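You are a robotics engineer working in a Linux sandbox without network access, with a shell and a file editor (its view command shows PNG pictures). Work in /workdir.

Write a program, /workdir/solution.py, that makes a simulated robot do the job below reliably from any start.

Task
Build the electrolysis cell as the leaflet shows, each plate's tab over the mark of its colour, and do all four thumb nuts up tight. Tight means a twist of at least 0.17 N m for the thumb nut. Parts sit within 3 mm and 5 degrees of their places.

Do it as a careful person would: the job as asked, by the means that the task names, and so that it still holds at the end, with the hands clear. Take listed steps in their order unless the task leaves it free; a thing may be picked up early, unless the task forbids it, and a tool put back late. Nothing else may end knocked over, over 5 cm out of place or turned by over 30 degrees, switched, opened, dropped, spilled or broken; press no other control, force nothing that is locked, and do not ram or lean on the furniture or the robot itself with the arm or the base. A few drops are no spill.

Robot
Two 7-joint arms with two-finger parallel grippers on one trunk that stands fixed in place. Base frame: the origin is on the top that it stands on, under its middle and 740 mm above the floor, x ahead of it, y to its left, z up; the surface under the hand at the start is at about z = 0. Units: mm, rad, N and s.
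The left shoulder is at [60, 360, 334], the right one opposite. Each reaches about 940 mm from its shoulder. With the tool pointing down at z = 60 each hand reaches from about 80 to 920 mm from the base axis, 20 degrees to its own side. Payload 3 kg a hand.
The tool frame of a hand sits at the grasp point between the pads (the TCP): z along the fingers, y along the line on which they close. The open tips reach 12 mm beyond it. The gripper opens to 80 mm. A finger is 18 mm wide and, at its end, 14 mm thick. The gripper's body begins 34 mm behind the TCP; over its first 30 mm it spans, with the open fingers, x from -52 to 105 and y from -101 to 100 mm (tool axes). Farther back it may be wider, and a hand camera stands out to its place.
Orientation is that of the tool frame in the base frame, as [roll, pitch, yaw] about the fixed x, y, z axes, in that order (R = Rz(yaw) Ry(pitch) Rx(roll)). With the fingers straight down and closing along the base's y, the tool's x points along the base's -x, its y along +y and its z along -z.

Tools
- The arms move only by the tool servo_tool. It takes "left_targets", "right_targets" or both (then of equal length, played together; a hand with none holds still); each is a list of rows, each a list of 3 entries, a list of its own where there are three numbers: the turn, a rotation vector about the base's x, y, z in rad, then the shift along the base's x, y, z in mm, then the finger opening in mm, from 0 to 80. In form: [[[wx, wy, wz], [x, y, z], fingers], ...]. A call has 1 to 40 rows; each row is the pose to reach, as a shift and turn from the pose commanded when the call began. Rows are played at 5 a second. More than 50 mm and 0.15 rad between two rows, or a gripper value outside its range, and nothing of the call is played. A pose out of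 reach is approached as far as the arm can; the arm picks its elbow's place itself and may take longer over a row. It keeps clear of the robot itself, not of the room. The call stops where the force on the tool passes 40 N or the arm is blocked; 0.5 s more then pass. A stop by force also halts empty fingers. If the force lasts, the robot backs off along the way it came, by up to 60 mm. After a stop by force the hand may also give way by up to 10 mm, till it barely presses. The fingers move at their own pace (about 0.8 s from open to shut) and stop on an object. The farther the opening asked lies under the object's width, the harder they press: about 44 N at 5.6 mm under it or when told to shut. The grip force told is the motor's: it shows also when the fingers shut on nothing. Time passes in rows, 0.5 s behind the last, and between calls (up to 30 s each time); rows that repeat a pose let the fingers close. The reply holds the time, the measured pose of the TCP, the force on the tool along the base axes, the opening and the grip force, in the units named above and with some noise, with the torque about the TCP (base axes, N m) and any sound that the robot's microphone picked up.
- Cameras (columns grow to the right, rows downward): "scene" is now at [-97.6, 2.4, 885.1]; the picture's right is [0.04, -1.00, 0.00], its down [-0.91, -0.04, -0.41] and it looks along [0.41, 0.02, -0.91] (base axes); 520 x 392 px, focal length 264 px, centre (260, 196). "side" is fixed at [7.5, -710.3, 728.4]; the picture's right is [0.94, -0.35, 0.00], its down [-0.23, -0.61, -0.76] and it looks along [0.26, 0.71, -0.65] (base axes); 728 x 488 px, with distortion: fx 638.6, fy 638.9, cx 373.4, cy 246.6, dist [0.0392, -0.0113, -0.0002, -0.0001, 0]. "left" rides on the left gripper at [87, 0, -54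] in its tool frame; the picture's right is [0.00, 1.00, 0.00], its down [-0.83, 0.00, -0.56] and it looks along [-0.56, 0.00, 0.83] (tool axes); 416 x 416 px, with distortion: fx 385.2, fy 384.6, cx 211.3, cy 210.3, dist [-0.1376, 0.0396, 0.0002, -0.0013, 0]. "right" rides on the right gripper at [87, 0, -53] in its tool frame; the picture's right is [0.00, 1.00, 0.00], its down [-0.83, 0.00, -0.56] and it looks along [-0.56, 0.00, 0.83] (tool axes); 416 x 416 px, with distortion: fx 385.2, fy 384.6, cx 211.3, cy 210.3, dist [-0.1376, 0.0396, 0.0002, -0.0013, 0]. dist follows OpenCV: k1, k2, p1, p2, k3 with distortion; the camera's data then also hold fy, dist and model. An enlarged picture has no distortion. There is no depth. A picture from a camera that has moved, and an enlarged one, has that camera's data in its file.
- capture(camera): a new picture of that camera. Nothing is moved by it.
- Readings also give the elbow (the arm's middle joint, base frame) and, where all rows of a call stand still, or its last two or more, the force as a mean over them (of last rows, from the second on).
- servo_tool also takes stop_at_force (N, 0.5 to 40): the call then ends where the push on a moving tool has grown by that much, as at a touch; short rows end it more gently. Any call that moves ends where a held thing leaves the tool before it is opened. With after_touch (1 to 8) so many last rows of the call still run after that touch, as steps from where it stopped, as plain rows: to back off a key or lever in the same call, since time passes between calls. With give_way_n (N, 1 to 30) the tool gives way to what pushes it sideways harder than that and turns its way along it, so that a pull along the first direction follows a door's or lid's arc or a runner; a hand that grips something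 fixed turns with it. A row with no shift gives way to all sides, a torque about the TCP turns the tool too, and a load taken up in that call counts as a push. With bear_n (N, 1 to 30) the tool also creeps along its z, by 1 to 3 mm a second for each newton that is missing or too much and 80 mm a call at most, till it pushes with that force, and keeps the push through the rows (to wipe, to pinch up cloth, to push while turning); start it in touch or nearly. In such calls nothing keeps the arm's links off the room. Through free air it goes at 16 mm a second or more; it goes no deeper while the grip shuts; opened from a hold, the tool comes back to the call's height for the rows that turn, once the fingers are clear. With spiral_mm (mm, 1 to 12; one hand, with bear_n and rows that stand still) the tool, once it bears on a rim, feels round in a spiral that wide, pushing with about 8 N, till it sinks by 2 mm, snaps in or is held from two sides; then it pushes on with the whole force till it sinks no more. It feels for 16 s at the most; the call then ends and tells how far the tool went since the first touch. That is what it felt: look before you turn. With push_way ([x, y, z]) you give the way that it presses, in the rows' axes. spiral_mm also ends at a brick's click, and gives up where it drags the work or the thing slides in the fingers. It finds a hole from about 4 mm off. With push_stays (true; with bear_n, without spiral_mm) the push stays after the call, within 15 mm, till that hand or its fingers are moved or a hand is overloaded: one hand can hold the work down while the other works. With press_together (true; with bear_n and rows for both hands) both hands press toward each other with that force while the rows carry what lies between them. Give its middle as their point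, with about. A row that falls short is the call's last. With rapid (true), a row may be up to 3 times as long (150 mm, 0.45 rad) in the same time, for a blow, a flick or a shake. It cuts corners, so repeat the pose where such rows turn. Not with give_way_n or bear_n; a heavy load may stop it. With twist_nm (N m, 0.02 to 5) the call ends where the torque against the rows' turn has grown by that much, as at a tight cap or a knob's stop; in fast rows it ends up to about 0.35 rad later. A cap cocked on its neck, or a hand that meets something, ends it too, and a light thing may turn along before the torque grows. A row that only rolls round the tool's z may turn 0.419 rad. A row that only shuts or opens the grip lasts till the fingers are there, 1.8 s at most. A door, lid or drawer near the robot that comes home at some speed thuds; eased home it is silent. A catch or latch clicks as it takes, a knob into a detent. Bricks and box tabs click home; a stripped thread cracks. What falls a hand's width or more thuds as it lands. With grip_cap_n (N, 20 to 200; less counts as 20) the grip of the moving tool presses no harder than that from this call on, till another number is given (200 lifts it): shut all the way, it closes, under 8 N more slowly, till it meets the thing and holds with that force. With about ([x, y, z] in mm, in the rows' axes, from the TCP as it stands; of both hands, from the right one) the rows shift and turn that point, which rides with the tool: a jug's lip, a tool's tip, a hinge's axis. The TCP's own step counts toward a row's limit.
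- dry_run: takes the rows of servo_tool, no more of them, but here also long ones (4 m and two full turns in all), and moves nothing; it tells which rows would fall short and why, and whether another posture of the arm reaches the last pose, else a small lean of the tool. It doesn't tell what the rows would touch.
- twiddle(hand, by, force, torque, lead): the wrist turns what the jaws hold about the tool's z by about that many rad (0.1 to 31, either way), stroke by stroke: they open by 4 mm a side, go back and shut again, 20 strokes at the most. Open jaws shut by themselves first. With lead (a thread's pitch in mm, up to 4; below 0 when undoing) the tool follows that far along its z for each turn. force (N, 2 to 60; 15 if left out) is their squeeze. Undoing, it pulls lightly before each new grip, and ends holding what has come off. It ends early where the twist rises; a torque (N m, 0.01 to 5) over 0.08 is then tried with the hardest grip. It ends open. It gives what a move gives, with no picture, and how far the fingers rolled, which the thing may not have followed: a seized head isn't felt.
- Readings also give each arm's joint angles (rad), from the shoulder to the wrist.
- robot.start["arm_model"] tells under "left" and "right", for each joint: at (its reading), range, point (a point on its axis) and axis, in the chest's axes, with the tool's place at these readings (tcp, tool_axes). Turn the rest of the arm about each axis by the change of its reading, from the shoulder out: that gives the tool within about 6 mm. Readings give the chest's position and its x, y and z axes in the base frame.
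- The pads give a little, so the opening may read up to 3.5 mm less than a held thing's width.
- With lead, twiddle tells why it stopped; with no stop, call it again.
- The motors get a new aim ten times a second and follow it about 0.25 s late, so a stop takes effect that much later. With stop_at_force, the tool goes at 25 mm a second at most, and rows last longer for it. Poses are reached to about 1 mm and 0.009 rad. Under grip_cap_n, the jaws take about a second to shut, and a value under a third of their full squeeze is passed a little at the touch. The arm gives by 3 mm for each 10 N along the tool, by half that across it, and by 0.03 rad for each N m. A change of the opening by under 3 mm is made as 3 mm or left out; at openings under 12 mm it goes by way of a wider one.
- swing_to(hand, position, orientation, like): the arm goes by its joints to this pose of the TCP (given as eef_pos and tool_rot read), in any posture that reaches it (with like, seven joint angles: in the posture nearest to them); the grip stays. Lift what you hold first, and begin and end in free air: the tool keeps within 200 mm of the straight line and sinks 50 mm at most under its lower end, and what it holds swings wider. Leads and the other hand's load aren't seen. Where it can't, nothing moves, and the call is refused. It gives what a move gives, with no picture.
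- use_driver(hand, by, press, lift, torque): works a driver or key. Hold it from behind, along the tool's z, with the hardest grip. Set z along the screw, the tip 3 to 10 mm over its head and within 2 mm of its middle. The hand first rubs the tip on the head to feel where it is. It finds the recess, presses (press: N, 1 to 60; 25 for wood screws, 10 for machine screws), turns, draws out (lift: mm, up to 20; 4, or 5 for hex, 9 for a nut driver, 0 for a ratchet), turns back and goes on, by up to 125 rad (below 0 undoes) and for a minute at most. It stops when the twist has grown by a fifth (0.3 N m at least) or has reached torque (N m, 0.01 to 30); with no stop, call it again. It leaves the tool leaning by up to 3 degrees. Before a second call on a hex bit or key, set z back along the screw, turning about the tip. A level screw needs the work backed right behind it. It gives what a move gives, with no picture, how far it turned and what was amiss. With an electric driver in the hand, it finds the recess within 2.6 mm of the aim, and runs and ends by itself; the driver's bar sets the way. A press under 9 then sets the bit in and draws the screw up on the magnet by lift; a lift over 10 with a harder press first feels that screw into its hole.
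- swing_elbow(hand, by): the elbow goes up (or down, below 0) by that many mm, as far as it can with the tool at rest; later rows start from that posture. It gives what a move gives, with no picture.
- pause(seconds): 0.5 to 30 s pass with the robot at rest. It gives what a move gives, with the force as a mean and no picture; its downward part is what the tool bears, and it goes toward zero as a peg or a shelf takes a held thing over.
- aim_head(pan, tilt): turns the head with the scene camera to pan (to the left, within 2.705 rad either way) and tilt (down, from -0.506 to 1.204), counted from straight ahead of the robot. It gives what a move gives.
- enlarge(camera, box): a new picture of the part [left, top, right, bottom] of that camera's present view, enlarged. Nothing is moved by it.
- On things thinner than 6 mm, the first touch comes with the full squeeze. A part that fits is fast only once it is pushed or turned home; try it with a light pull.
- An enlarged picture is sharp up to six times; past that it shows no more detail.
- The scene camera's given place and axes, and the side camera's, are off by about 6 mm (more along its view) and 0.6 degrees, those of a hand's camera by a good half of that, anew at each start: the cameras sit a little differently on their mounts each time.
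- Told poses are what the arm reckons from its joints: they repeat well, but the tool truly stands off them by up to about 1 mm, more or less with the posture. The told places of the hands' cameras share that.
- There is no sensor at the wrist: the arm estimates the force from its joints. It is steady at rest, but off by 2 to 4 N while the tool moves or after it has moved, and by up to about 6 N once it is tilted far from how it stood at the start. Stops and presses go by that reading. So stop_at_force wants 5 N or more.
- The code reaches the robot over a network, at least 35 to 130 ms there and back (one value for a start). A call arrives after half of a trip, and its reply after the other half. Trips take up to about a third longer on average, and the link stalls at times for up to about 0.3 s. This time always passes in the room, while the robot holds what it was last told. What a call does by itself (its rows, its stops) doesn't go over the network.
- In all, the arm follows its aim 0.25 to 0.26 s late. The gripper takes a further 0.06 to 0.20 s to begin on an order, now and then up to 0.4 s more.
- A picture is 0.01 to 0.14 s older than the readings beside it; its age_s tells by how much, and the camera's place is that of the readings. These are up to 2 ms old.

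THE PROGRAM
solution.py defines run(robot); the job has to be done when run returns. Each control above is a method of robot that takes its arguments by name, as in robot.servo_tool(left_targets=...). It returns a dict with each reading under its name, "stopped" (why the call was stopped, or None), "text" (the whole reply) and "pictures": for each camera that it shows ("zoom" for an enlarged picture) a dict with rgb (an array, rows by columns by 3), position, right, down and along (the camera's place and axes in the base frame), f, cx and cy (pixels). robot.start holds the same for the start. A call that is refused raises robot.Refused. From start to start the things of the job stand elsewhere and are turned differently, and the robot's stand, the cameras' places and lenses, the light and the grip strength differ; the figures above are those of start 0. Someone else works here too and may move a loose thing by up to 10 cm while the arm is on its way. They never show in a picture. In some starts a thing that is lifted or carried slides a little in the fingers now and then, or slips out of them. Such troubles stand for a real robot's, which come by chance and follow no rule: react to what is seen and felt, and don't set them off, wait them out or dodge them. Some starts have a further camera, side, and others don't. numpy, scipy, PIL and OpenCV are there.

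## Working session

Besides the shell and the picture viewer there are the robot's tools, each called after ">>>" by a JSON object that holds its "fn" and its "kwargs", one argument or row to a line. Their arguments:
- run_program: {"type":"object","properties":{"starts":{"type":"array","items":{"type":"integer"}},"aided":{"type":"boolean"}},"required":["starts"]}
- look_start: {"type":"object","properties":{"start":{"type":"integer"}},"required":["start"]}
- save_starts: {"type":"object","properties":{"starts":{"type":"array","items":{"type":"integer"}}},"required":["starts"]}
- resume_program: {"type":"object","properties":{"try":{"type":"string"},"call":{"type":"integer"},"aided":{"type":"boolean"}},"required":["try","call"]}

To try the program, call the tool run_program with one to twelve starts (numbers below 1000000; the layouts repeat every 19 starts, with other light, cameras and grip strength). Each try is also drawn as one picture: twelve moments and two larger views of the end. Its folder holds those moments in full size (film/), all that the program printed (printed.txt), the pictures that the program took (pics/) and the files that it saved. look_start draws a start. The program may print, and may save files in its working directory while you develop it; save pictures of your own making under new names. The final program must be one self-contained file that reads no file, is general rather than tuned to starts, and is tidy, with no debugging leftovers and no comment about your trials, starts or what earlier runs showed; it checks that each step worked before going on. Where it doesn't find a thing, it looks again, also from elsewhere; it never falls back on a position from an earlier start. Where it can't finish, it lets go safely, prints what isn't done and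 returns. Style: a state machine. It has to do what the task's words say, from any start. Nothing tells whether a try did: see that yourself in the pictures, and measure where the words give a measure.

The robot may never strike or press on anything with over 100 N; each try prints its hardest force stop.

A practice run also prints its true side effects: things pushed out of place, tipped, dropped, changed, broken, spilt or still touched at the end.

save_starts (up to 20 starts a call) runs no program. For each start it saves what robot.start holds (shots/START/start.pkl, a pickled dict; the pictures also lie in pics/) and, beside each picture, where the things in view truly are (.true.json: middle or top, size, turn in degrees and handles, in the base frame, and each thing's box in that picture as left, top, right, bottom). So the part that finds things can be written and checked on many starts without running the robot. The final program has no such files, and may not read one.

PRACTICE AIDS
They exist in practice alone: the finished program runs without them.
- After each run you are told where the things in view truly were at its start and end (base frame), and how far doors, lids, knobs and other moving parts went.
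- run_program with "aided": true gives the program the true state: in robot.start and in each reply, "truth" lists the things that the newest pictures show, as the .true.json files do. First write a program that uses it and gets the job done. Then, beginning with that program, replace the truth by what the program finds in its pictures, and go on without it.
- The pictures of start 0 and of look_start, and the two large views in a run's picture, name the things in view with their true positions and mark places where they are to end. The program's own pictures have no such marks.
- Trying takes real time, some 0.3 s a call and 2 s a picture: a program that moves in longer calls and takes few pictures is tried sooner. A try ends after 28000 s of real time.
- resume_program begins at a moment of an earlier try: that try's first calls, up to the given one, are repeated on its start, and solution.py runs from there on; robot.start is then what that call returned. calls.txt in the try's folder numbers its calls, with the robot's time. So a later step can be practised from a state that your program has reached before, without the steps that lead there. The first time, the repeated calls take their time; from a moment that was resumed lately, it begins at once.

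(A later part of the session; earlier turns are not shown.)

```bash
cd /workdir; cat dev/m7_job.py
```

```text
# ---------------------------------------------------------------- the job

TOUCH, BUMP, PUSH, SNAG = 5.0, 8.0, 12.0, 22.0      # forces that end a move
NUT_WIDTH, NUT_OPENING = 24.0, 33.0
NUT_TRAVEL = 5.5        # from where a nut rests on its thread to its seat; a turn takes it 1 mm down
NUT_LOOSE = 0.2         # how far above its seat a nut is run down before any is tightened
LIGHT_GRIP, HARD_GRIP = 20, 200
LEVERED = 0.85          # how far a nut's knurls part the jaws as these slip on it
FEELING_TURN = 0.13     # the turn between two readings of the jaws
SLIP_TURN = 1.3         # the jaws slip on a tight nut within this turn
KNURL_TURN = math.tau / 8   # from one knurl to the next
SLOW_PASS = 0.44        # the turn, up to where the jaws slipped, in which they twist a nut hardest
PASS_GAIN = 0.025       # about how far a nut yields to one such pass
FIRM_GRIP = 34.0        # a hardest grip that falls short of this force is made up for by slow passes
TURNS_AT_TIGHTENING = 36
STEEP = 0.32            # from this slope between the fingers on, a sheet on a floor tends to slip under them
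TROUBLES_PER_STEP = 20


class State(Enum):
    CLEAR_VIEW = auto()
    FIND_CELL = auto()
    CALIBRATE = auto()
    INSPECT = auto()
    SURVEY = auto()
    SEARCH = auto()
    CHOOSE = auto()
    APPROACH = auto()
    DRAG = auto()
    GRIP = auto()
    CARRY = auto()
    SET_DOWN = auto()
    ALIGN = auto()
    INSERT = auto()
    THREAD = auto()
    REVISIT = auto()
    CHECK = auto()
    RUN_DOWN = auto()
    TIGHTEN = auto()
    RECOVER = auto()
    GIVE_UP = auto()
    ABANDON = auto()
    FINISH = auto()
    DONE = auto()


class Job:
    """The state machine: each state is the method of its name, which returns the next state."""

    def __init__(self, robot):
        self.room = Room()
        self.arms = Arms(robot, self.room)
        self.eyes, self.world = Eyes(self.arms), World(self.room)
        self.planner = Planner(self.room, self.arms.joints)
        self.todo, self.skipped = assembly(), []
        self.uncalibrated, self.uninspected = list(HANDS), list(self.world.trays)
        self.pans = itertools.cycle((0.0, 0.25, -0.25))
        self.overview = None
        self.cell_lost = True
        self.troubles = 0
        self.part = None        # the part that is being worked on
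        self.reach = None       # the plan that a hand is following
        self.held = None        # the part's pose in that hand, while it is held
        self.checks = 0         # how many more looks may show that the part lies on its seat
        self.nuts = []          # the nuts that are on, in the crosswise order of their rods
        self.tightenings = 0
        self.tight_nuts = 0     # how many nuts in a row were found tight
        self.grip_force = 0.0   # of the jaws in their last stroke

    @property
    def step(self):
        return self.todo[0]

    @property
    def hand(self):
        return self.reach.hand

    def run(self):
        state = State.CLEAR_VIEW
        while state is not State.DONE:
            try:
                state = getattr(self, state.name.lower())()
            except (Trouble, ValueError, cv2.error) as trouble:     # the latter two: a view or a plan makes no sense
                print(f"{state.name}: {trouble}")
                state = State.DONE if state is State.ABANDON else self.after(trouble)
        undone = [f"{step.shape.name} not on" for step in self.skipped + self.todo]
        if self.tight_nuts < len(RODS):
            undone.append("thumb nuts not all tight")
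        print("Not done: " + "; ".join(undone) if undone else "The cell is built and its four nuts are tight.")

    def after(self, trouble):
        """Takes note of a trouble; tells the state that deals with it."""
        self.troubles += 1
        self.cell_lost |= isinstance(trouble, CellLost)
        self.room.caution = min(12, self.room.caution + 3 * isinstance(trouble, HeldBack))
        return State.RECOVER if self.troubles < TROUBLES_PER_STEP + 4 else State.ABANDON

    def onward(self):
        """The state that takes the job up from where it stands."""
        if self.troubles >= TROUBLES_PER_STEP:
            return State.GIVE_UP
        if self.cell_lost:
            return State.FIND_CELL
        if self.uncalibrated:
            return State.CALIBRATE
        if self.uninspected:
            return State.INSPECT
        if self.holding():
            return State.CARRY
        if self.checks:
            return State.REVISIT
        if self.todo:
            return State.CHOOSE
        if any(self.height_of(nut) > NUT_LOOSE + 0.1 for nut in self.nuts):
            return State.RUN_DOWN
        unfinished = self.tight_nuts < len(self.nuts) and self.tightenings < TURNS_AT_TIGHTENING
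        return State.TIGHTEN if unfinished else State.FINISH

    # -- finding things

    def clear_view(self):
        """Draws both hands back and up from where they start."""
        for hand in HANDS:
            self.arms.slide(hand, moved(self.arms.tool(hand), (-100, 0, 120)))
        return self.onward()

    def find_cell(self):
        self.overview = self.eyes.overview(next(self.pans))
        self.world.find_cell(self.overview)
        self.cell_lost = False
        return self.onward()

    def calibrate(self):
        """Fits each hand camera's mount, and the head camera's, to the cell's base."""
        hand, rough = self.uncalibrated[0], self.room.cell
        views = []
        for q in self.planner.circuit(hand, CALIBRATION_VIEWS):
            self.arms.engage(hand, q)
            views.append(self.eyes.look(hand))
        T, _ = locate(CELL, views, rough, 24, 0.12)
        for reach in (8, 3):
            T, score = fit(CELL, flat(*T[:2, 3], 0, yaw_of(T)), views, LEVEL, reach, calibrate=True)
        if score < 0.5:
            views[0].camera.mount = np.eye(4)
            raise CellLost(f"the {hand} camera does not show the cell where the head's camera did")
        self.room.cell = flat(*T[:2, 3], 0, yaw_of(T))
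        shift = (self.room.cell - rough)[:3, 3]
        if np.linalg.norm(shift) < 25:
            self.overview.camera.mount = inverse(self.overview.told) @ moved(self.overview.pose, shift)
            self.world.leaflet.pose = self.room.leaflet = moved(self.room.leaflet, shift)
        self.uncalibrated.pop(0)
        if not self.uncalibrated:
            self.world.survey(self.overview)
        return self.onward()

    def survey(self):
        """Looks over the table from the head; should that not do, the hands will search all of it."""
        self.troubles += 2
        self.world.survey(self.eyes.overview(next(self.pans)))
        if not any(part.shape is self.step.shape for part in self.world.known()):
            places = sorted(table_places(10, 170), key=lambda place: math.dist(place, self.room.cell[:3, 3]))
            self.world.unknown(self.step.shape)[0].leads = places
        return self.onward()

    def look_out(self, point, distance):
        """Brings a hand to where its camera shows the point, from another side than before."""
        self.reach = self.planner.lookout(point, distance)
        if self.reach:
            self.arms.engage(self.hand, self.reach.high)
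        return self.reach is not None

    def inspect(self):
        """Looks at a whole tray with a hand's camera: from close by, its ridges are too much alike."""
        tray = self.uninspected.pop(0)
        if tray.pose is not None and self.look_out(tray.place, 3 * tray.shape.half[1]):
            self.world.refit_fixture(tray, self.eyes.look(self.hand))
        return self.onward()

    def search(self):
        """Looks with a hand's camera at the next place where the missing part may lie."""
        point = self.part.leads.pop(0)
        if self.look_out(point, 240):
            self.world.hunt(self.part, self.eyes.look(self.hand), point)
        return self.onward()

    def sight_part(self):
        if not self.world.sight_around(self.part, self.eyes.look(self.hand)):
            self.world.forget(self.part)
            raise Trouble(f"the {self.part.shape.name} is not where it was")

    # -- taking a part

    def plan_taking(self, part, like=None):
        """A grip on the part or, if there is none that works, a way to drag it to where there is."""
        situation = (self.step, part.pose, self.world.boxes(part), self.world.cell_clutter(), like)
        grip = self.planner.picking(*situation)
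        steep = grip is not None and grip.on_floor and STEEP < abs(grip.tool[:3, 1] @ part.pose[:3, 2]) < 0.9
        if grip and (part.missed_grips + 3 * steep < 2 or self.world.on_cell(part.pose)):
            return grip
        return self.planner.dragging(*situation) or grip or self.planner.dragging(*situation, anywhere=True)

    def choose(self):
        """Picks the part for the next step; a part that has gone missing is searched for first."""
        self.part = next((part for part in self.world.unknown(self.step.shape) if part.leads), None)
        if self.part:
            return State.SEARCH
        parts = [part for part in self.world.known() if part.shape is self.step.shape]
        if not parts:
            return State.SURVEY
        self.part = next((part for part in parts if self.seated(part.pose)), None)
        if self.part:
            self.checks = 1
            return State.REVISIT
        plans = [(self.plan_taking(part), part) for part in parts]
        self.reach, self.part = min(plans, key=lambda plan: plan[0].cost if plan[0] else math.inf)
        if self.reach is None:
            self.world.forget(self.part)
            raise Trouble(f"there is no way to take the {self.part.shape.name} as it seems to lie")
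        return State.APPROACH

    def approach(self):
        """Looks from above and again from close by, until the plan holds."""
        for _ in range(5):
            self.arms.engage(self.hand, self.reach.high)
            self.sight_part()
            earlier, self.reach = self.reach, self.plan_taking(self.part, self.reach)
            if self.reach is None:
                return State.CHOOSE
            if not self.reach.alike(earlier):
                continue
            self.arms.fingers(self.hand, self.reach.opening)
            self.arms.move(self.hand, self.reach.back(LOW_LOOK), step=25, stop_at_force=PUSH)
            self.sight_part()
            earlier, self.reach = self.reach, self.plan_taking(self.part, self.reach)
            if self.reach and self.reach.alike(earlier):
                return State.GRIP if self.reach.shift is None else State.DRAG
            self.arms.retreat(earlier, 5)
            if self.reach is None:
                return State.CHOOSE
        raise Trouble(f"no plan for taking the {self.part.shape.name} holds")

    def lower_fingers(self):
        """Brings the fingers to where the plan wants them; a floor or a top under them is felt for."""
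        arms, hand, plan = self.arms, self.hand, self.reach
        if abs(arms.opening[hand] - plan.opening) > 2:
            arms.fingers(hand, plan.opening)
        arms.move(hand, plan.back(LOW_LOOK - 10))
        arms.move(hand, plan.back(16), step=10, stop_at_force=BUMP)
        arms.settle(hand, plan.back(16), 0.6)
        feeling = plan.on_floor or plan.shift is not None
        if feeling:
            arms.move(hand, plan.back(5), step=4, stop_at_force=TOUCH)
        if arms.slide(hand, plan.back(-3 if feeling else 0), step=1 if feeling else 4, stop_at_force=TOUCH):
            if (plan.tool - arms.tool(hand))[:3, 3] @ plan.way > (1.8 if plan.on_floor else 4):
                raise Trouble(f"the fingers met something on their way to the {self.part.shape.name}")

    def drag(self):
        """Presses on a part with shut fingers and drags it."""
        arms, hand, part = self.arms, self.hand, self.part
        self.troubles += 1
        self.lower_fingers()
        start, before = arms.aim[hand], part.pose
        rows = arms.still(hand, 6) + arms.rows(hand, moved(start, self.reach.shift), step=3.5)
        arms.play(hand, rows, bear_n=BUMP, push_way=DOWNWARD.tolist(), stop_at_force=SNAG)
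        part.pose = moved(part.pose, (arms.tool(hand) - start)[:3, 3] * (1, 1, 0))
        part.missed_grips = min(part.missed_grips, 2) - 1
        arms.slide(hand, moved(arms.tool(hand), (0, 0, LOW_LOOK)), step=12)
        arms.rise(hand)
        self.sight_part()
        distance, angle = apart(before, part.pose)
        if distance < np.linalg.norm(self.reach.shift) / 3 and (angle < 0.15 or part.shape is NUT):
            self.planner.failed.append(self.reach)
        return self.onward()

    def grip(self):
        arms, hand, part = self.arms, self.hand, self.part
        part.missed_grips += 1
        self.lower_fingers()
        arms.fingers(hand, 0, grip_cap_n=part.shape.squeeze)
        self.held = inverse(arms.tool(hand)) @ part.pose
        self.held[1, 3] = (inverse(self.reach.tool) @ part.pose)[1, 3]      # the jaws centre what they hold
        self.check_width()
        if self.fast_on_cell():
            self.troubles += 1
            return self.leave_on_cell()
        aside = off_the_feet(corners_of(part.shape.bulk(part.pose)))
        arms.move(hand, moved(arms.aim[hand], aside - 15 * self.reach.way), step=5)
        arms.retreat(self.reach, LOW_LOOK - 15)
        self.check_width()
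        part.missed_grips = 0
        return State.CARRY

    def holding(self):
        return self.held is not None and -7 < self.arms.width(self.hand) - self.reach.width < 5

    def check_width(self):
        if not self.holding():
            raise Trouble(f"the fingers do not hold the {self.part.shape.name}")

    def held_pose(self):
        return self.arms.tool(self.hand) @ self.held

    def let_go(self, T):
        self.part.pose, self.held, self.room.load = T, None, np.zeros((0, 3))
        self.arms.fingers(self.hand, self.reach.width + RELEASE)

    # -- putting it on

    def sight_held(self, view):
        """Measures the part's pose in the fingers; tells whether the view shows it there."""
        self.check_width()
        shape, tool = self.part.shape, self.arms.tool(self.hand)
        T, score = (nut_in_fingers(view, tool, self.held) if shape is NUT else
                    part_in_fingers(off_the_table(shape), view, tool, self.held))
        between_pads = min(off_slab(carry(tool, (0, 0, 6)), b.pose, b.half) for b in shape.bulk(T)) < 8
        seen = between_pads and score >= (0.2 if shape is NUT else 0.25)
        if seen:
            self.held = inverse(tool) @ T
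        self.room.load = corners_of(shape.bulk(self.held))
        return seen

    def plan_placing(self, like=None):
        return self.planner.placing(self.step, self.hand, self.held, self.reach.width, self.world.cell_clutter(), like)

    def carry(self):
        self.sight_held(self.eyes.look(self.hand))
        placing = self.plan_placing()
        if placing is None:
            return State.SET_DOWN
        self.reach = placing
        self.arms.engage(self.hand, placing.high)
        return State.ALIGN

    def lay_down(self):
        arms, hand = self.arms, self.hand
        arms.rise(hand)
        self.reach, lying = self.planner.setting_down(self.step, hand, self.held, self.reach.width,
                                                      self.world.boxes(self.part), self.world.cell_clutter())
        arms.engage(hand, self.reach.high)
        arms.move(hand, self.reach.back(LOW_LOOK), step=25, stop_at_force=PUSH)
        arms.slide(hand, self.reach.back(12), step=10, stop_at_force=BUMP)
        arms.slide(hand, self.reach.back(-3), step=3, stop_at_force=TOUCH)
        self.let_go(lying)
        arms.retreat(self.reach, LOW_LOOK)

    def set_down(self):
        """Lays the part on a free spot, to take it anew."""
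        self.troubles += 1
        self.lay_down()
        self.sight_part()
        return self.onward()

    def height_over_seat(self):
        return self.held_pose()[2, 3] - self.step.seats[0][2, 3]

    def over_guides(self, gap):
        """The tool's pose with the part that far above the tops of its pins or rods."""
        lowest = corners_of(self.part.shape.bulk(self.reach.tool @ self.held))[:, 2].min()
        return self.reach.back(self.step.guide_top + gap - lowest)

    def nearest_seat(self, T):
        return min(self.step.seats, key=lambda seat: apart(self.room.cell @ seat, T)[1])

    def over_seat(self, T, tolerance):
        return math.dist(T[:2, 3], (self.room.cell @ self.step.seats[0])[:2, 3]) < tolerance

    def align(self):
        """Sees the part and the cell in one picture, and brings the one over the other."""
        arms, hand = self.arms, self.hand
        for _ in range(6):
            view = self.eyes.look(hand)
            seen = self.sight_held(view)
            self.world.sight_cell(view, self.part.shape.bulk(self.held_pose()))
            earlier, placing = self.reach, self.plan_placing(self.reach)
            if placing is None or not placing.alike(earlier):
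                arms.retreat(earlier, 5)
                self.planner.failed.append(earlier)
                self.troubles += 1
                return self.onward()
            self.reach = placing
            hover = self.over_guides(7 if seen else 20)
            distance, angle = apart(arms.tool(hand), hover)
            if distance < 2.5 and angle < 0.03:
                return State.SET_DOWN if not seen else State.THREAD if self.part.shape is NUT else State.INSERT
            if distance > 30:
                arms.slide(hand, moved(hover, (0, 0, 25)), step=25)
            arms.move(hand, hover, step=10, stop_at_force=BUMP)
        raise Trouble(f"the {self.part.shape.name} does not line up with the cell")

    def fast_on_cell(self):
        """Whether the held part is on its pins or rods and withstands a light pull."""
        T = self.held_pose()
        if not self.over_seat(T, 8) or T[2, 3] > self.step.guide_top + self.part.shape.half[2] + 6:
            return False
        higher = moved(self.arms.aim[self.hand], (0, 0, 8))
        stopped = self.arms.slide(self.hand, higher, step=0.7, stop_at_force=PUSH - 1)
        return stopped is not None or self.held_pose()[2, 3] < T[2, 3] + 4

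    def finish_step(self, T):
        """Counts the part as built in, at the pose T in the cell's frame."""
        self.world.loose.remove(self.part)
        self.world.built.append(Thing(self.todo.pop(0).shape, T))
        self.nuts = [thing for thing in self.world.built if thing.shape is NUT]
        self.part, self.checks, self.troubles = None, 0, 0
        self.planner.failed, self.room.caution = [], 0.0

    def leave_on_cell(self, turned=0.0):
        """Lets go of the part. A nut is only left once its thread holds it; other parts are looked at next."""
        seat = self.nearest_seat(self.held_pose())
        self.checks = 2
        self.let_go(self.room.cell @ seat)
        if self.part.shape is NUT:
            self.finish_step(moved(seat, (0, 0, NUT_TRAVEL - turned / math.tau)))
        self.arms.retreat(self.reach, HOVER)
        return State.CHECK if self.checks else self.onward()

    def insert(self):
        arms, hand, step = self.arms, self.hand, self.step
        arms.settle(hand, self.over_guides(3), 0.35)
        to_the_seat = (self.reach.tool @ self.held)[2, 3] - step.seats[0][2, 3] < 1
        arms.slide(hand, self.reach.back(-1.5 if to_the_seat else 0), step=3, stop_at_force=PUSH)
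        snagged = arms.tool(hand)[2, 3] > self.reach.tool[2, 3] + 3
        if snagged or self.height_over_seat() > step.highest + 1:
            arms.play(hand, arms.still(hand, 2), bear_n=PUSH, spiral_mm=4, push_way=DOWNWARD.tolist())
        if self.height_over_seat() > step.highest + 1:
            raise Trouble(f"the {step.shape.name} does not go on")
        return self.leave_on_cell()

    def stroke_length(self):
        return float(np.clip(self.room.roll_range(self.hand, self.arms.joints(self.hand))[1], 1.0, STROKE))

    def thread(self):
        """Lowers the nut on to its rod, gives it a first turn and tries whether the thread has taken it."""
        arms, hand = self.arms, self.hand
        arms.settle(hand, self.over_guides(2), 0.3)
        arms.slide(hand, self.reach.back(NUT_TRAVEL - 2), step=1.5, stop_at_force=TOUCH)
        if self.height_over_seat() > NUT_TRAVEL + 1.5:
            arms.play(hand, arms.still(hand, 2), bear_n=BUMP, spiral_mm=3, push_way=DOWNWARD.tolist())
        angle, axis = self.stroke_length(), (self.held_pose() - arms.tool(hand))[:3, 3]
        arms.roll(hand, angle, step=0.14, bear_n=TOUCH, about=axis.tolist())
        if not self.fast_on_cell():
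            raise Trouble("the thread has not taken the thumb nut")
        return self.leave_on_cell(angle)

    def revisit(self):
        if not self.look_out((self.room.cell @ self.step.seats[0])[:3, 3], 170):
            raise Trouble("no hand can look at the cell")
        return State.CHECK

    def seated(self, T):
        """Whether a part at T lies where the step wants it. That a nut is on its thread can only be felt."""
        seat = self.room.cell @ self.nearest_seat(T)
        return (self.step.shape is not NUT and self.over_seat(T, 3) and -5 < T[2, 3] - seat[2, 3] < 2.5
                and apart(seat, T)[1] < 0.087)

    def check(self):
        """Sees whether the part lies on its seat; if it is not there or hangs higher, it is taken anew."""
        view, part = self.eyes.look(self.hand), self.part
        seat = self.nearest_seat(part.pose)
        self.world.sight_cell(view, part.shape.bulk(part.pose))
        T = self.world.sight_on_guides(part.shape, seat, view)
        self.checks -= 1
        if T is not None and self.seated(T):
            self.finish_step(seat)
        elif T is None and not self.checks:
            self.world.forget(part)
            raise Trouble(f"the {part.shape.name} is not on the cell")
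        elif not self.checks:
            part.pose = T
            raise Trouble(f"the {part.shape.name} does not lie on its seat")
        return self.onward()

    # -- turning the nuts

    @staticmethod
    def height_of(nut):
        return nut.place[2] - NUT_SEAT

    def around(self, nut):
        """The tool's pose with the fingers around a nut that is on its rod."""
        return flat(*carry(self.room.cell, nut.place), yaw_of(self.reach.tool)) @ inverse(NUT_HELD)

    def reach_nut(self, nut):
        arms = self.arms
        self.reach = self.planner.turning(nut.place)
        if self.reach is None:
            raise Trouble("no hand can turn the thumb nut")
        arms.engage(self.hand, self.reach.high)
        if abs(arms.opening[self.hand] - NUT_OPENING) > 2:
            arms.fingers(self.hand, NUT_OPENING)
        arms.move(self.hand, self.reach.back(HOVER + 10), step=25)
        self.world.sight_cell(self.eyes.look(self.hand))
        arms.settle(self.hand, moved(self.around(nut), (0, 0, HOVER - 5)), 1.0)
        arms.move(self.hand, self.around(nut), step=5, stop_at_force=BUMP)

    def stroke(self, nut, angle, squeeze, steps=1):
        """Turns the nut on by a stroke of the wrist; tells the angle turned and whether the nut stood fast.

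        A nut that stands fast levers the jaws apart with its knurls, and the stroke ends there.
        """
        arms, hand = self.arms, self.hand
        arms.settle(hand, self.around(nut), 0.4)
        arms.fingers(hand, 0, grip_cap_n=squeeze)
        self.grip_force = arms.grip_force(hand)
        narrowest, turned, fast = arms.width(hand), 0.0, False
        if abs(narrowest - NUT_WIDTH) > 4:
            raise Trouble("the fingers do not find the thumb nut on its rod")
        for _ in range(steps):
            arms.roll(hand, angle / steps, sink=angle / steps / math.tau)
            narrowest, turned = min(narrowest, arms.width(hand)), turned + angle / steps
            fast = arms.width(hand) > narrowest + LEVERED
            if fast:
                break
        nut.pose[2, 3] = max(NUT_SEAT - 0.5, nut.pose[2, 3] - turned / math.tau)
        arms.fingers(hand, NUT_OPENING)
        arms.roll(hand, -turned)
        return turned, fast

    def snug_up(self, nut, slipped_at):
        """Works a tight nut on by slow passes over the edge of a knurl: the weaker the grip, the more passes."""
        arms, hand = self.arms, self.hand
        start = (slipped_at - SLOW_PASS) % KNURL_TURN
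        for n in range(min(5, round((FIRM_GRIP - self.grip_force) / 2.5))):
            arms.settle(hand, self.around(nut) @ flat(0, 0, 0, start + n * PASS_GAIN), 0.4)
            arms.fingers(hand, 0, grip_cap_n=HARD_GRIP)
            arms.roll(hand, SLOW_PASS, step=SLOW_PASS / 39)
            arms.fingers(hand, NUT_OPENING)

    def run_down(self):
        """Turns the highest nut down until it is just short of its bar."""
        nut = max(self.nuts, key=self.height_of)
        self.reach_nut(nut)
        longest = self.stroke_length()
        while self.height_of(nut) > NUT_LOOSE + 0.1:
            self.stroke(nut, min(longest, math.tau * (self.height_of(nut) - NUT_LOOSE)), LIGHT_GRIP)
        self.arms.retreat(self.reach, HOVER)
        return self.onward()

    def tighten(self):
        """Tightens the nuts crosswise and by degrees, going round until none yields to the hardest grip.

        That grip holds a twist of over 0.2 N m before it slips.
        """
        nut = self.nuts[self.tightenings % len(self.nuts)]
        self.reach_nut(nut)
        longest, turned, fast = self.stroke_length(), 0.0, False
        while turned < STROKE / 2 + 0.5 and not fast:
            angle, fast = self.stroke(nut, longest, HARD_GRIP, math.ceil(longest / FEELING_TURN))
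            turned += angle
        self.tight_nuts = self.tight_nuts + 1 if fast and turned < SLIP_TURN else 0
        self.tightenings, self.troubles = self.tightenings + 1, 0
        if self.tight_nuts:
            self.snug_up(nut, angle)
        self.arms.retreat(self.reach, HOVER)
        return self.onward()

    # -- when something goes wrong

    def recover(self):
        """Accounts for a part that has left the fingers or is fast on the cell, and lifts the hands clear."""
        arms = self.arms
        if self.reach:
            self.planner.failed.append(self.reach)
        if self.holding():
            if self.fast_on_cell():
                return self.leave_on_cell()
        elif self.held is not None:
            self.let_go(self.held_pose())
            self.checks = int(self.over_seat(self.part.pose, 15))
            if not self.checks:
                self.world.forget(self.part)
        for hand in HANDS:
            if arms.squeezing(hand) and not self.holding():
                arms.fingers(hand, arms.width(hand) + RELEASE)
            arms.rise(hand)
        return self.onward()

    def put_down_here(self):
        """Lowers the held part until it touches something, and lets it go there."""
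        tool = self.arms.tool(self.hand)
        self.arms.slide(self.hand, moved(tool, tool[2, 3] * DOWNWARD), step=10, stop_at_force=TOUCH)
        self.let_go(None)

    def give_up(self):
        """Puts down what is held and leaves the step undone, and with it those that build on it."""
        if self.holding():
            try:
                self.lay_down()
            except Trouble:
                self.put_down_here()
        if not self.todo or self.step.shape is not NUT:
            return State.FINISH
        self.skipped.append(self.todo.pop(0))
        self.held, self.checks, self.troubles = None, 0, 0
        return State.RECOVER

    def abandon(self):
        """Ends the job where even giving up has failed."""
        if self.holding():
            self.put_down_here()
        for hand in HANDS:
            self.arms.rise(hand)
        return State.DONE

    def finish(self):
        self.arms.park()
        return State.DONE


def run(robot):
    Job(robot).run()
```

```bash
cd /workdir; cat dev/m0_head.py dev/m2_arms.py dev/m6_world.py
```

```text
"""Builds the electrolysis cell: five sheets, the top block, two clamp bars and four thumb nuts.

The head camera finds things roughly. The hand cameras, calibrated on the cell's coloured marks,
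fit edge models of the parts before each grip, in the grip, and after each part is put on.
Lengths are in mm, angles in rad; a pose is a 4 x 4 matrix in the base frame.
"""
import copy
import heapq
import itertools
import math
from dataclasses import dataclass, field, replace
from enum import Enum, auto

import cv2
import numpy as np
from scipy.spatial.transform import Rotation

HANDS = ("left", "right")
OTHER = {"left": "right", "right": "left"}


class Trouble(Exception):
    """A step did not work out; the state machine decides what to try next."""


class Refusal(Trouble):
    """The robot refused a call and did not move."""


class HeldBack(Trouble):
    """The robot ended a move short of its goal, to keep clear of itself."""


# ---------------------------------------------------------------- poses

def pose(shift=(0, 0, 0), turn=(0, 0, 0)):
    """The pose with this position and rotation vector."""
    T = np.eye(4)
    T[:3, :3] = Rotation.from_rotvec(np.array(turn, float)).as_matrix()
    T[:3, 3] = shift
    return T


def flat(x, y, z, yaw):
    return pose((x, y, z), (0, 0, yaw))


def moved(T, shift):
    """T shifted along the base axes."""
    return pose(shift) @ T


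def inverse(T):
    return np.linalg.inv(T)


def carry(T, points):
    return np.asarray(points, float) @ T[:3, :3].T + T[:3, 3]


def turn_of(R):
    return Rotation.from_matrix(R[:3, :3]).as_rotvec()


def euler_of(T):
    """Roll, pitch and yaw."""
    return [math.atan2(T[2, 1], T[2, 2]), math.atan2(-T[2, 0], math.hypot(T[0, 0], T[1, 0])), yaw_of(T)]


def yaw_of(T):
    return math.atan2(T[1, 0], T[0, 0])


def tilt_of(T):
    return math.acos(min(1.0, abs(T[2, 2])))


def apart(A, B):
    """The distance and the angle between two poses."""
    return np.linalg.norm(A[:3, 3] - B[:3, 3]), np.linalg.norm(turn_of(A @ inverse(B)))


def between(A, B, share):
    T = pose(turn=share * turn_of(B @ inverse(A))) @ A
    T[:3, 3] = A[:3, 3] + share * (B[:3, 3] - A[:3, 3])
    return T


DOWN = pose(turn=(math.pi, 0, 0))



class Arms:
    """The robot's controls, in terms of poses."""

    def __init__(self, robot, room):
        self.robot, self.room, self.reading = robot, room, robot.start
        self.opening = {hand: 80.0 for hand in HANDS}
        self.aim = {hand: self.tool(hand) for hand in HANDS}

    def call(self, control, **arguments):
        try:
            reply = getattr(self.robot, control)(**arguments)
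        except self.robot.Refused as refusal:
            raise Refusal(f"{control} was refused: {refusal}") from refusal
        if "left_eef_pos" in reply:
            self.reading = reply
        return reply

    def tool(self, hand):
        T = pose(self.reading[f"{hand}_eef_pos"])
        T[:3, :3] = Rotation.from_euler("xyz", self.reading[f"{hand}_tool_rot"]).as_matrix()
        return T

    def joints(self, hand):
        return np.array(self.reading[f"{hand}_joint angles"], float)

    def width(self, hand):
        return self.reading[f"{hand}_gripper_width"]

    def grip_force(self, hand):
        return self.reading[f"{hand}_gripper_force"]

    def squeezing(self, hand):
        """Whether the fingers are shut on something."""
        return self.width(hand) > self.opening[hand] + 4

    def drive(self, hand, control, goal, arguments):
        """Calls a control that moves the hand, and keeps track of the pose that the arm is told to hold."""
        reply = self.call(control, **arguments)
        tool, stopped = self.tool(hand), reply["stopped"]
        arrived = goal is not None and stopped is None and apart(tool, goal)[0] < 2.5
        self.aim[hand] = between(goal, tool, 0.3) if arrived else tool
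        if "left the tool" in (stopped or ""):
            raise Trouble("the part slipped out of the fingers")
        return stopped

    def play(self, hand, rows, goal=None, **options):
        """Plays rows that lead to the goal; tells why they were stopped, or None."""
        return self.drive(hand, "servo_tool", goal, {f"{hand}_targets": rows, **options})

    def rows(self, hand, goal, step=45.0):
        """The rows of a straight move from the present pose."""
        tool = self.aim[hand]
        shift, turn = goal[:3, 3] - tool[:3, 3], turn_of(goal @ inverse(tool))
        count = min(38, max(1, math.ceil(np.linalg.norm(shift) / step), math.ceil(np.linalg.norm(turn) / 0.14)))
        return [[(turn * n / count).tolist(), (shift * n / count).tolist(), self.opening[hand]]
                for n in range(1, count + 1)]

    def still(self, hand, count):
        return [[[0, 0, 0], [0, 0, 0], self.opening[hand]]] * count

    def slide(self, hand, goal, step=45.0, **options):
        """Moves straight toward the goal; tells what stopped the move, or None."""
        return self.play(hand, self.rows(hand, goal, step), goal, **options)

    def move(self, hand, goal, step=45.0, **options):
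        """Moves straight to the goal through what should be free air."""
        stopped = self.slide(hand, goal, step, **options)
        if stopped:
            raise Trouble(f"the {hand} hand did not get where it should: {stopped}")
        if apart(self.tool(hand), goal)[0] > 6:
            raise HeldBack(f"the {hand} hand fell short")

    def settle(self, hand, goal, tolerance):
        """Corrects the tool's pose until it is that near the goal, as far as the arm allows."""
        for _ in range(4):
            distance, angle = apart(self.tool(hand), goal)
            if distance < tolerance and angle < tolerance / 50:
                break
            self.move(hand, goal)

    def roll(self, hand, angle, sink=0.0, step=0.4, **options):
        """Turns the upright tool clockwise, as seen from above, and lowers it meanwhile."""
        count = math.ceil(abs(angle) / step)
        rows = [[[0, 0, -angle * n / count], [0, 0, -sink * n / count], self.opening[hand]]
                for n in range(1, count + 1)]
        stopped = self.play(hand, rows, moved(self.aim[hand] @ flat(0, 0, 0, angle), (0, 0, -sink)), **options)
        if stopped:
            raise Trouble(f"the {hand} wrist was stopped in its turn: {stopped}")

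    def fingers(self, hand, opening, **options):
        self.opening[hand] = float(np.clip(opening, 0, 80))
        self.play(hand, self.still(hand, 1), self.aim[hand], **options)

    def swing(self, hand, q):
        """Swings the arm to a posture; tells whether the robot found a way there."""
        T = tool_poses(hand, q)[0]
        try:
            stopped = self.drive(hand, "swing_to", None, dict(
                hand=hand, position=T[:3, 3].tolist(), orientation=euler_of(T), like=q.tolist()))
        except Refusal:
            return False
        if stopped:
            raise Trouble(f"the {hand} arm was stopped on its way: {stopped}")
        return True

    def swing_straight(self, hand, q):
        """The same in pieces, short enough that the robot keeps to the straight way of the joints and accepts it."""
        for _ in range(12):
            way = q - self.joints(hand)
            shares = np.array([1, 0.7, 0.5, 0.35, 0.2, 0.1]) / (1 + abs(way[:6]).max() // LONGEST_SWING)
            taken = next((share for share in shares if self.swing(hand, q - (1 - share) * way)), None)
            if taken in (1, None):
                return taken == 1
        return False

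    def travel(self, hand, q):
        """Brings the arm to a posture through free air."""
        goal, barred = tool_poses(hand, q)[0], []
        distance, angle = apart(self.tool(hand), goal)
        path = follow(hand, self.joints(hand), goal) if distance < 200 and angle < 0.8 else None
        if path is not None and abs(path[-1] - q).max() < 0.25:
            if self.room.way_clear(hand, np.r_[[self.joints(hand)], path], self.joints(OTHER[hand])):
                return self.move(hand, goal)
        while len(barred) < 5:
            for stop in self.room.route(hand, self.joints(hand), q, self.joints(OTHER[hand]), barred):
                if not self.swing_straight(hand, stop):
                    barred.append((self.joints(hand), stop))
                    break
            else:
                return
        raise Trouble(f"the {hand} arm finds no way")

    def rise(self, hand, height=130.0):
        """Lifts the tool out of whatever it is among, toward that height."""
        missing = height - self.tool(hand)[2, 3]
        if missing > 40:
            self.slide(hand, moved(self.tool(hand), (0, 0, 35)), step=12)
            missing -= 35
        q = self.room.above(hand, self.joints(hand), missing) if missing > 10 else None
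        if q is not None:
            self.slide(hand, tool_poses(hand, q)[0], step=30)

    def park(self, hands=HANDS):
        for hand in hands:
            if apart(self.tool(hand), tool_poses(hand, PARKED)[0])[0] > 15:
                self.rise(hand)
                self.travel(hand, PARKED)

    def engage(self, hand, q):
        """Brings one arm to a posture, with the other one out of its way."""
        self.park([OTHER[hand]])
        self.travel(hand, q)

    def retreat(self, reach, distance):
        """Draws the tool back the way it came, and on upward."""
        hand, high = reach.hand, tool_poses(reach.hand, reach.high)[0]
        self.move(hand, moved(self.aim[hand], -distance * reach.way), step=12)
        if apart(self.tool(hand), high)[1] < 0.3:
            self.slide(hand, high, step=30)
        else:
            self.rise(hand, high[2, 3])


# ---------------------------------------------------------------- what is where

HEAD_TILT = 1.13
DEPTH_DOUBT = 0.028     # by what share of its distance a view may misjudge a part's height
TABLE_AREA = ((370, 0), (350, 600))     # middle and reach
ROBOT_FEET = (((0, 0), 55), ((60, 360), 100), ((60, -360), 100))    # middles and radii
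CALIBRATION_VIEWS = [flat(25, 0, 185, -1.2), flat(25, 0, 185, 1.2), flat(85, 15, 185, 0), flat(15, -15, 125, 0)]


class Eyes:
    """Takes views with the head's camera and with those of the hands."""

    def __init__(self, arms):
        self.arms = arms
        self.cameras = {name: Camera() for name in ("scene", *HANDS)}
        self.seats = {hand: inverse(arms.tool(hand)) @ told_pose(arms.reading["pictures"][hand]) for hand in HANDS}

    def look(self, hand):
        self.arms.call("pause", seconds=0.5)
        picture = self.arms.call("capture", camera=hand)["pictures"][hand]
        tool, gap = self.arms.tool(hand), self.arms.width(hand) / 2
        pad = gap + 1.5 if self.arms.squeezing(hand) else gap - 2
        fingers = [box((-12, 12), (side * pad, side * (gap + 32)), (-34, 14)).at(tool) for side in (-1, 1)]
        return View(self.cameras[hand], [picture], fingers, told=tool @ self.seats[hand])

    def overview(self, pan):
        """The table and the leaflet from the head, pieced together from enlarged pictures."""
        self.arms.park()
        self.arms.call("aim_head", pan=pan, tilt=HEAD_TILT)
        whole = self.arms.call("capture", camera="scene")["pictures"]["scene"]
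        tiles = []
        for xs, ys in itertools.product(((-20, 330), (330, 760)), ((-600, -200), (-200, 200), (200, 600))):
            top = LEAFLET_HEIGHT if xs[0] > 0 and sum(ys) == 0 else 0
            seen = carry(inverse(told_pose(whole)), box(xs, ys, (0, top)).corners())
            pixels = seen[:, :2] / seen[:, 2:] * whole["f"] + (whole["cx"], whole["cy"])
            frame = np.r_[np.maximum(pixels.min(0) - 2, 0), np.minimum(pixels.max(0) + 2, whole["rgb"].shape[1::-1])]
            tiles.append(self.arms.call("enlarge", camera="scene", box=[int(n) for n in frame])["pictures"]["zoom"])
        return View(self.cameras["scene"], tiles, focal=950)


@dataclass(eq=False)
class Thing:
    shape: Shape
    pose: np.ndarray = None     # None while it is not known
    seen_close: bool = False
    missed_grips: int = 0
    leads: list = field(default_factory=list)   # where to search for it while it is missing
    portrait: View = None       # of a fixture, the first view in which a hand's camera found it

    @property
    def place(self):
        return self.pose[:3, 3]


class CellLost(Trouble):
    """A hand's camera does not show the cell where it was."""


def off_the_table(shape):
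    """The shape as it looks before other things: the clear block shows its tint only against the table."""
    return shape.without_colours() if shape is BLOCK else shape


def sliding_along(eye, T, rise):
    """T raised by that much along the line of sight from the eye."""
    sight = eye - T[:3, 3]
    return moved(T, sight * rise / sight[2])


def standing(eye, T):
    """The pose T, seen from the eye, of a thing that stands on the table."""
    return flat(*sliding_along(eye, T, -T[2, 3])[:3, 3], yaw_of(T))


def bulk_of(things):
    return [solid for thing in things if thing.pose is not None for solid in thing.shape.bulk(thing.pose)]


def outside(points, circles):
    """Which points lie, seen from above, in none of the circles."""
    free = np.ones(np.shape(points)[:-1], bool)
    for middle, radius in circles:
        free &= np.linalg.norm(points[..., :2] - middle[:2], axis=-1) > radius
    return free


def off_the_feet(points):
    """The level shift that takes the points out from under the robot's feet, which overhang."""
    shift = np.zeros(3)
    for middle, radius in ROBOT_FEET:
        nearest = min(points[:, :2] - middle, key=np.linalg.norm)
        shift[:2] += nearest * max(0, (radius + 8) / np.linalg.norm(nearest) - 1)
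    return shift


def table_places(height, step):
    places = grid((*TABLE_AREA[0], height), TABLE_AREA[1], step)
    return places[outside(places, ROBOT_FEET)]


class World:
    """Where the things are, as far as the views have shown it."""

    def __init__(self, room):
        self.room = room
        self.leaflet, self.trays = Thing(LEAFLET), [Thing(SHEET_TRAY), Thing(BAR_TRAY)]
        self.loose = [Thing(step.shape) for step in assembly()]
        self.built = []     # with their poses in the cell's frame
        self.mirages = []   # things from the head's views that a closer look did not bear out

    def known(self, without=None):
        return [thing for thing in self.loose if thing.pose is not None and thing is not without]

    def unknown(self, shape):
        return [thing for thing in self.loose if thing.pose is None and thing.shape is shape]

    def forget(self, part):
        if not part.seen_close:
            self.mirages.append(replace(part))
        part.pose, part.seen_close, part.leads = None, False, [np.r_[part.place[:2], 10]]

    def built_things(self):
        return [Thing(thing.shape, self.room.cell @ thing.pose) for thing in self.built]

    def on_cell(self, T):
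        return math.dist(T[:2, 3], self.room.cell[:2, 3]) < 60 and T[2, 3] > STACK_FOOT

    def cell_boxes(self):
        """The cell as far as it is built, and the leaflet."""
        return (bulk_of([Thing(CELL, self.room.cell)] + self.built_things())
                + [solid.grown(3) for solid in bulk_of([self.leaflet])])

    def boxes(self, without=None):
        return self.cell_boxes() + bulk_of(self.trays + self.known(without))

    def cell_clutter(self):
        return Clutter(self.cell_boxes(), self.room.cell[:3, 3])

    # -- from the head

    def find_cell(self, view):
        """Finds the leaflet and the cell's base."""
        if self.leaflet.pose is None:
            T, score = search(LEAFLET, view, grid((520, 0, 0), (130, 250), 6), 2, 0.2)[0]
            if score < 0.4:
                raise Trouble("the leaflet is not to be seen")
            self.leaflet.pose = self.room.leaflet = standing(view.eye, T)
        shape = CELL.with_parts(self.built, (BAR, NUT))
        T, score = search(shape, view.without(bulk_of([self.leaflet])), table_places(0, 7), 3)[0]
        if score < 0.3:
            raise Trouble("the cell's base is not to be seen")
        self.room.cell = standing(view.eye, T)

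    def survey(self, view):
        """Finds the trays and parts whose places are not known."""
        view = view.without([solid.grown(3) for solid in bulk_of([self.leaflet] + self.built_things())])
        for tray in self.trays:
            if tray.pose is None:
                T, score = search(tray.shape, view, table_places(0, 7), 2, 0.2)[0]
                tray.pose = standing(view.eye, T) if score > 0.3 else None
        for shape in (GASKET, ANODE, MEMBRANE, CATHODE, BAR, NUT, BLOCK):
            missing = self.unknown(shape)
            if missing:
                taken = self.rivals(shape) + [thing for thing in self.mirages if thing.shape is shape]
                if shape is BLOCK:
                    taken += [Thing(CELL, self.room.cell)] + [t for t in self.known() if t.shape not in (BAR, NUT)]
                places = table_places(12, 5 if shape in (BAR, NUT) else 7)
                for part, (T, score) in zip(missing, self.candidates(shape, view, places, len(missing), taken)):
                    if score > 0.3:
                        part.pose, part.leads = self.rested(part, T, view.eye), []

    def rivals(self, shape, without=None):
        """The other things of this shape that lie in plain sight."""
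        built = self.built_things() if shape in (BAR, NUT) else []
        return [thing for thing in self.known(without) + built if thing.shape is shape]

    def masked(self, view, rivals):
        """The view, blind to the rivals and to the leaflet with its drawings."""
        return view.without([solid.grown(1) for solid in bulk_of(rivals + [self.leaflet])])

    @staticmethod
    def candidates(shape, view, places, count, taken):
        """The likeliest poses among the places for things of this shape, apart from the taken ones."""
        circles = [(thing.place, 18 if shape is NUT else 25) for thing in taken] + list(ROBOT_FEET)
        places = places[outside(places, circles) & view.shows(places)]
        found = search(shape, view, places, count + (8 if shape is BLOCK else 2)) if len(places) else []
        return [(T, score) for T, score in found if outside(T[:3, 3], circles)]

    def rested(self, part, T, eye):
        """The pose T, moved along the line of sight to where the part lies on something."""
        shape, T, doubt = part.shape, tidied(part.shape, T), DEPTH_DOUBT * math.dist(eye, T[:3, 3])
        if T[2, 2] > 0.9985:
            T = flat(*T[:3, 3], yaw_of(T) if shape.turns else 0)
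        floors = [thing.shape.boxes[0].at(thing.pose) for thing in self.trays + [Thing(CELL, self.room.cell)]
                  if thing.pose is not None]
        gaps = [Clutter(boxes, T[:3, 3]).leeway(shape.bulk(T)) for boxes in (floors, self.boxes(part))]
        gap = gaps[0] if gaps[0] < 0 else min(gaps, key=abs)
        return sliding_along(eye, T, -gap) if gap < doubt and (abs(gap) < doubt or gaps[0] < 0) else T

    # -- from a hand

    def convincing(self, shape, T):
        """The least score with which a hand's view shows such a thing there: a tray's ridges mimic the clear block."""
        if shape is BLOCK and any(off_slab(T[:3, 3] * (1, 1, 0), b.pose, b.half) < 5 for b in bulk_of(self.trays)):
            return 0.5
        return 0.33 if shape in (BLOCK, NUT) else 0.42

    def hunt(self, part, view, point):
        """Looks around the point, also on the cell, for a part whose place is not known."""
        shape, rivals = part.shape, self.rivals(part.shape)
        levels = [grid((*point[:2], 10), 150, 5)]
        if math.dist(point[:2], self.room.cell[:2, 3]) < 150:
            levels += [grid(self.room.cell[:3, 3] + (0, 0, height), 70, 4) for height in (35, 55, 75)]
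        masked = self.masked(view, rivals)
        found = [entry for places in levels for entry in self.candidates(shape, masked, places, 1, rivals)]
        T, score = max(found, key=lambda entry: entry[1], default=(None, 0))
        if T is not None and score >= self.convincing(shape, T):
            part.pose, part.seen_close, part.leads = self.rested(part, T, view.eye), True, []

    def sight(self, part, view, reach, spread, heights=None):
        """Looks for the part within reach of where it is thought to be; tells whether it is there."""
        rivals = [thing for thing in self.rivals(part.shape, part) if math.dist(thing.place, part.place) > 20]
        views = [self.masked(view, rivals) if reach > 30 else view]
        T, score = locate(part.shape, views, part.pose, reach, spread, heights)
        if score < self.convincing(part.shape, T) or any(math.dist(thing.place, T[:3, 3]) < 10 for thing in rivals):
            return False
        part.pose, part.seen_close = self.rested(part, T, view.eye), True
        return True

    def sight_around(self, part, view):
        """Looks for the part at its place and then around it, and takes in its neighbours as well."""
        if not (self.sight(part, view, 24, 0.35) or self.sight(part, view, 120, math.pi, (5, 20))):
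            return False
        for thing in self.known(part):
            if math.dist(thing.place, part.place) < 130 and view.shows(thing.place[None])[0] and not thing.seen_close:
                self.sight(thing, view, 15, 0.2)
        for fixture in self.trays + [self.leaflet]:
            if fixture.pose is not None and min(off_slab(part.place, b.pose, b.half) for b in bulk_of([fixture])) < 70:
                self.refit_fixture(fixture, view)
        part.pose = self.rested(part, part.pose, view.eye)
        return True

    def refit_fixture(self, fixture, view):
        view = view.without(bulk_of(self.known()))
        views, steps = ([view, fixture.portrait], (0,)) if fixture.portrait else ([view], range(-9, 10, 3))
        starts = [fixture.pose @ pose((x, y, 0)) for x in steps for y in steps]
        T, score = best_fit(fixture.shape, starts, views, (4, 4, 0.1, 0.001, 0.001, 0.01), 3)
        if score > 0.4:
            fixture.pose, fixture.portrait = T, views[-1]
            self.room.leaflet = self.leaflet.pose

    def sight_cell(self, view, blocks=()):
        """Measures the cell's pose; blocks hide parts of it. The bars have play, so they only guide the fit."""
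        whole = CELL.with_parts(self.built, (BAR, NUT))
        outline, before = whole.without_colours(), self.room.cell
        starts = [before @ pose((x, y, 0)) for x in (-4, 0, 4) for y in (-4, 0, 4)]
        T, score = best_fit(outline, starts, [view], LEVEL, 3, blocks)
        if score < (0.33 if apart(T, before)[0] < 1.5 else 0.45):
            rough, _ = locate(whole, [view.without(blocks[:1])], before, 110, 0.8)
            T, score = fit(outline, standing(view.eye, rough), [view], LEVEL, 3, blocks)
            if score < 0.5:
                raise CellLost("the cell is not where it was")
        exact = CELL.with_parts(self.built, (NUT,)).without_colours()
        T, _ = fit(exact, T, [view], (0.7, 0.7, 0.1, 0.001, 0.001, 0.015), 1.0, blocks)
        self.room.cell = flat(*T[:2, 3], 0, yaw_of(T))

    def sight_on_guides(self, shape, seat, view):
        """The pose of a part that is on the pins or rods over this seat, or None if none shows there."""
        starts = [self.room.cell @ seat @ pose((0, 0, z)) for z in (0, 3, 6, 10, 15, 22)]
        slack = (0.3, 0.3, 5, 0.02, 0.02, 0.02) if shape is NUT else (0.7, 0.7, 5, 0.1, 0.1, 0.02)
        T, score = best_fit(off_the_table(shape), starts, [view], slack, 2.5)
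        return T if score > 0.48 else None
```

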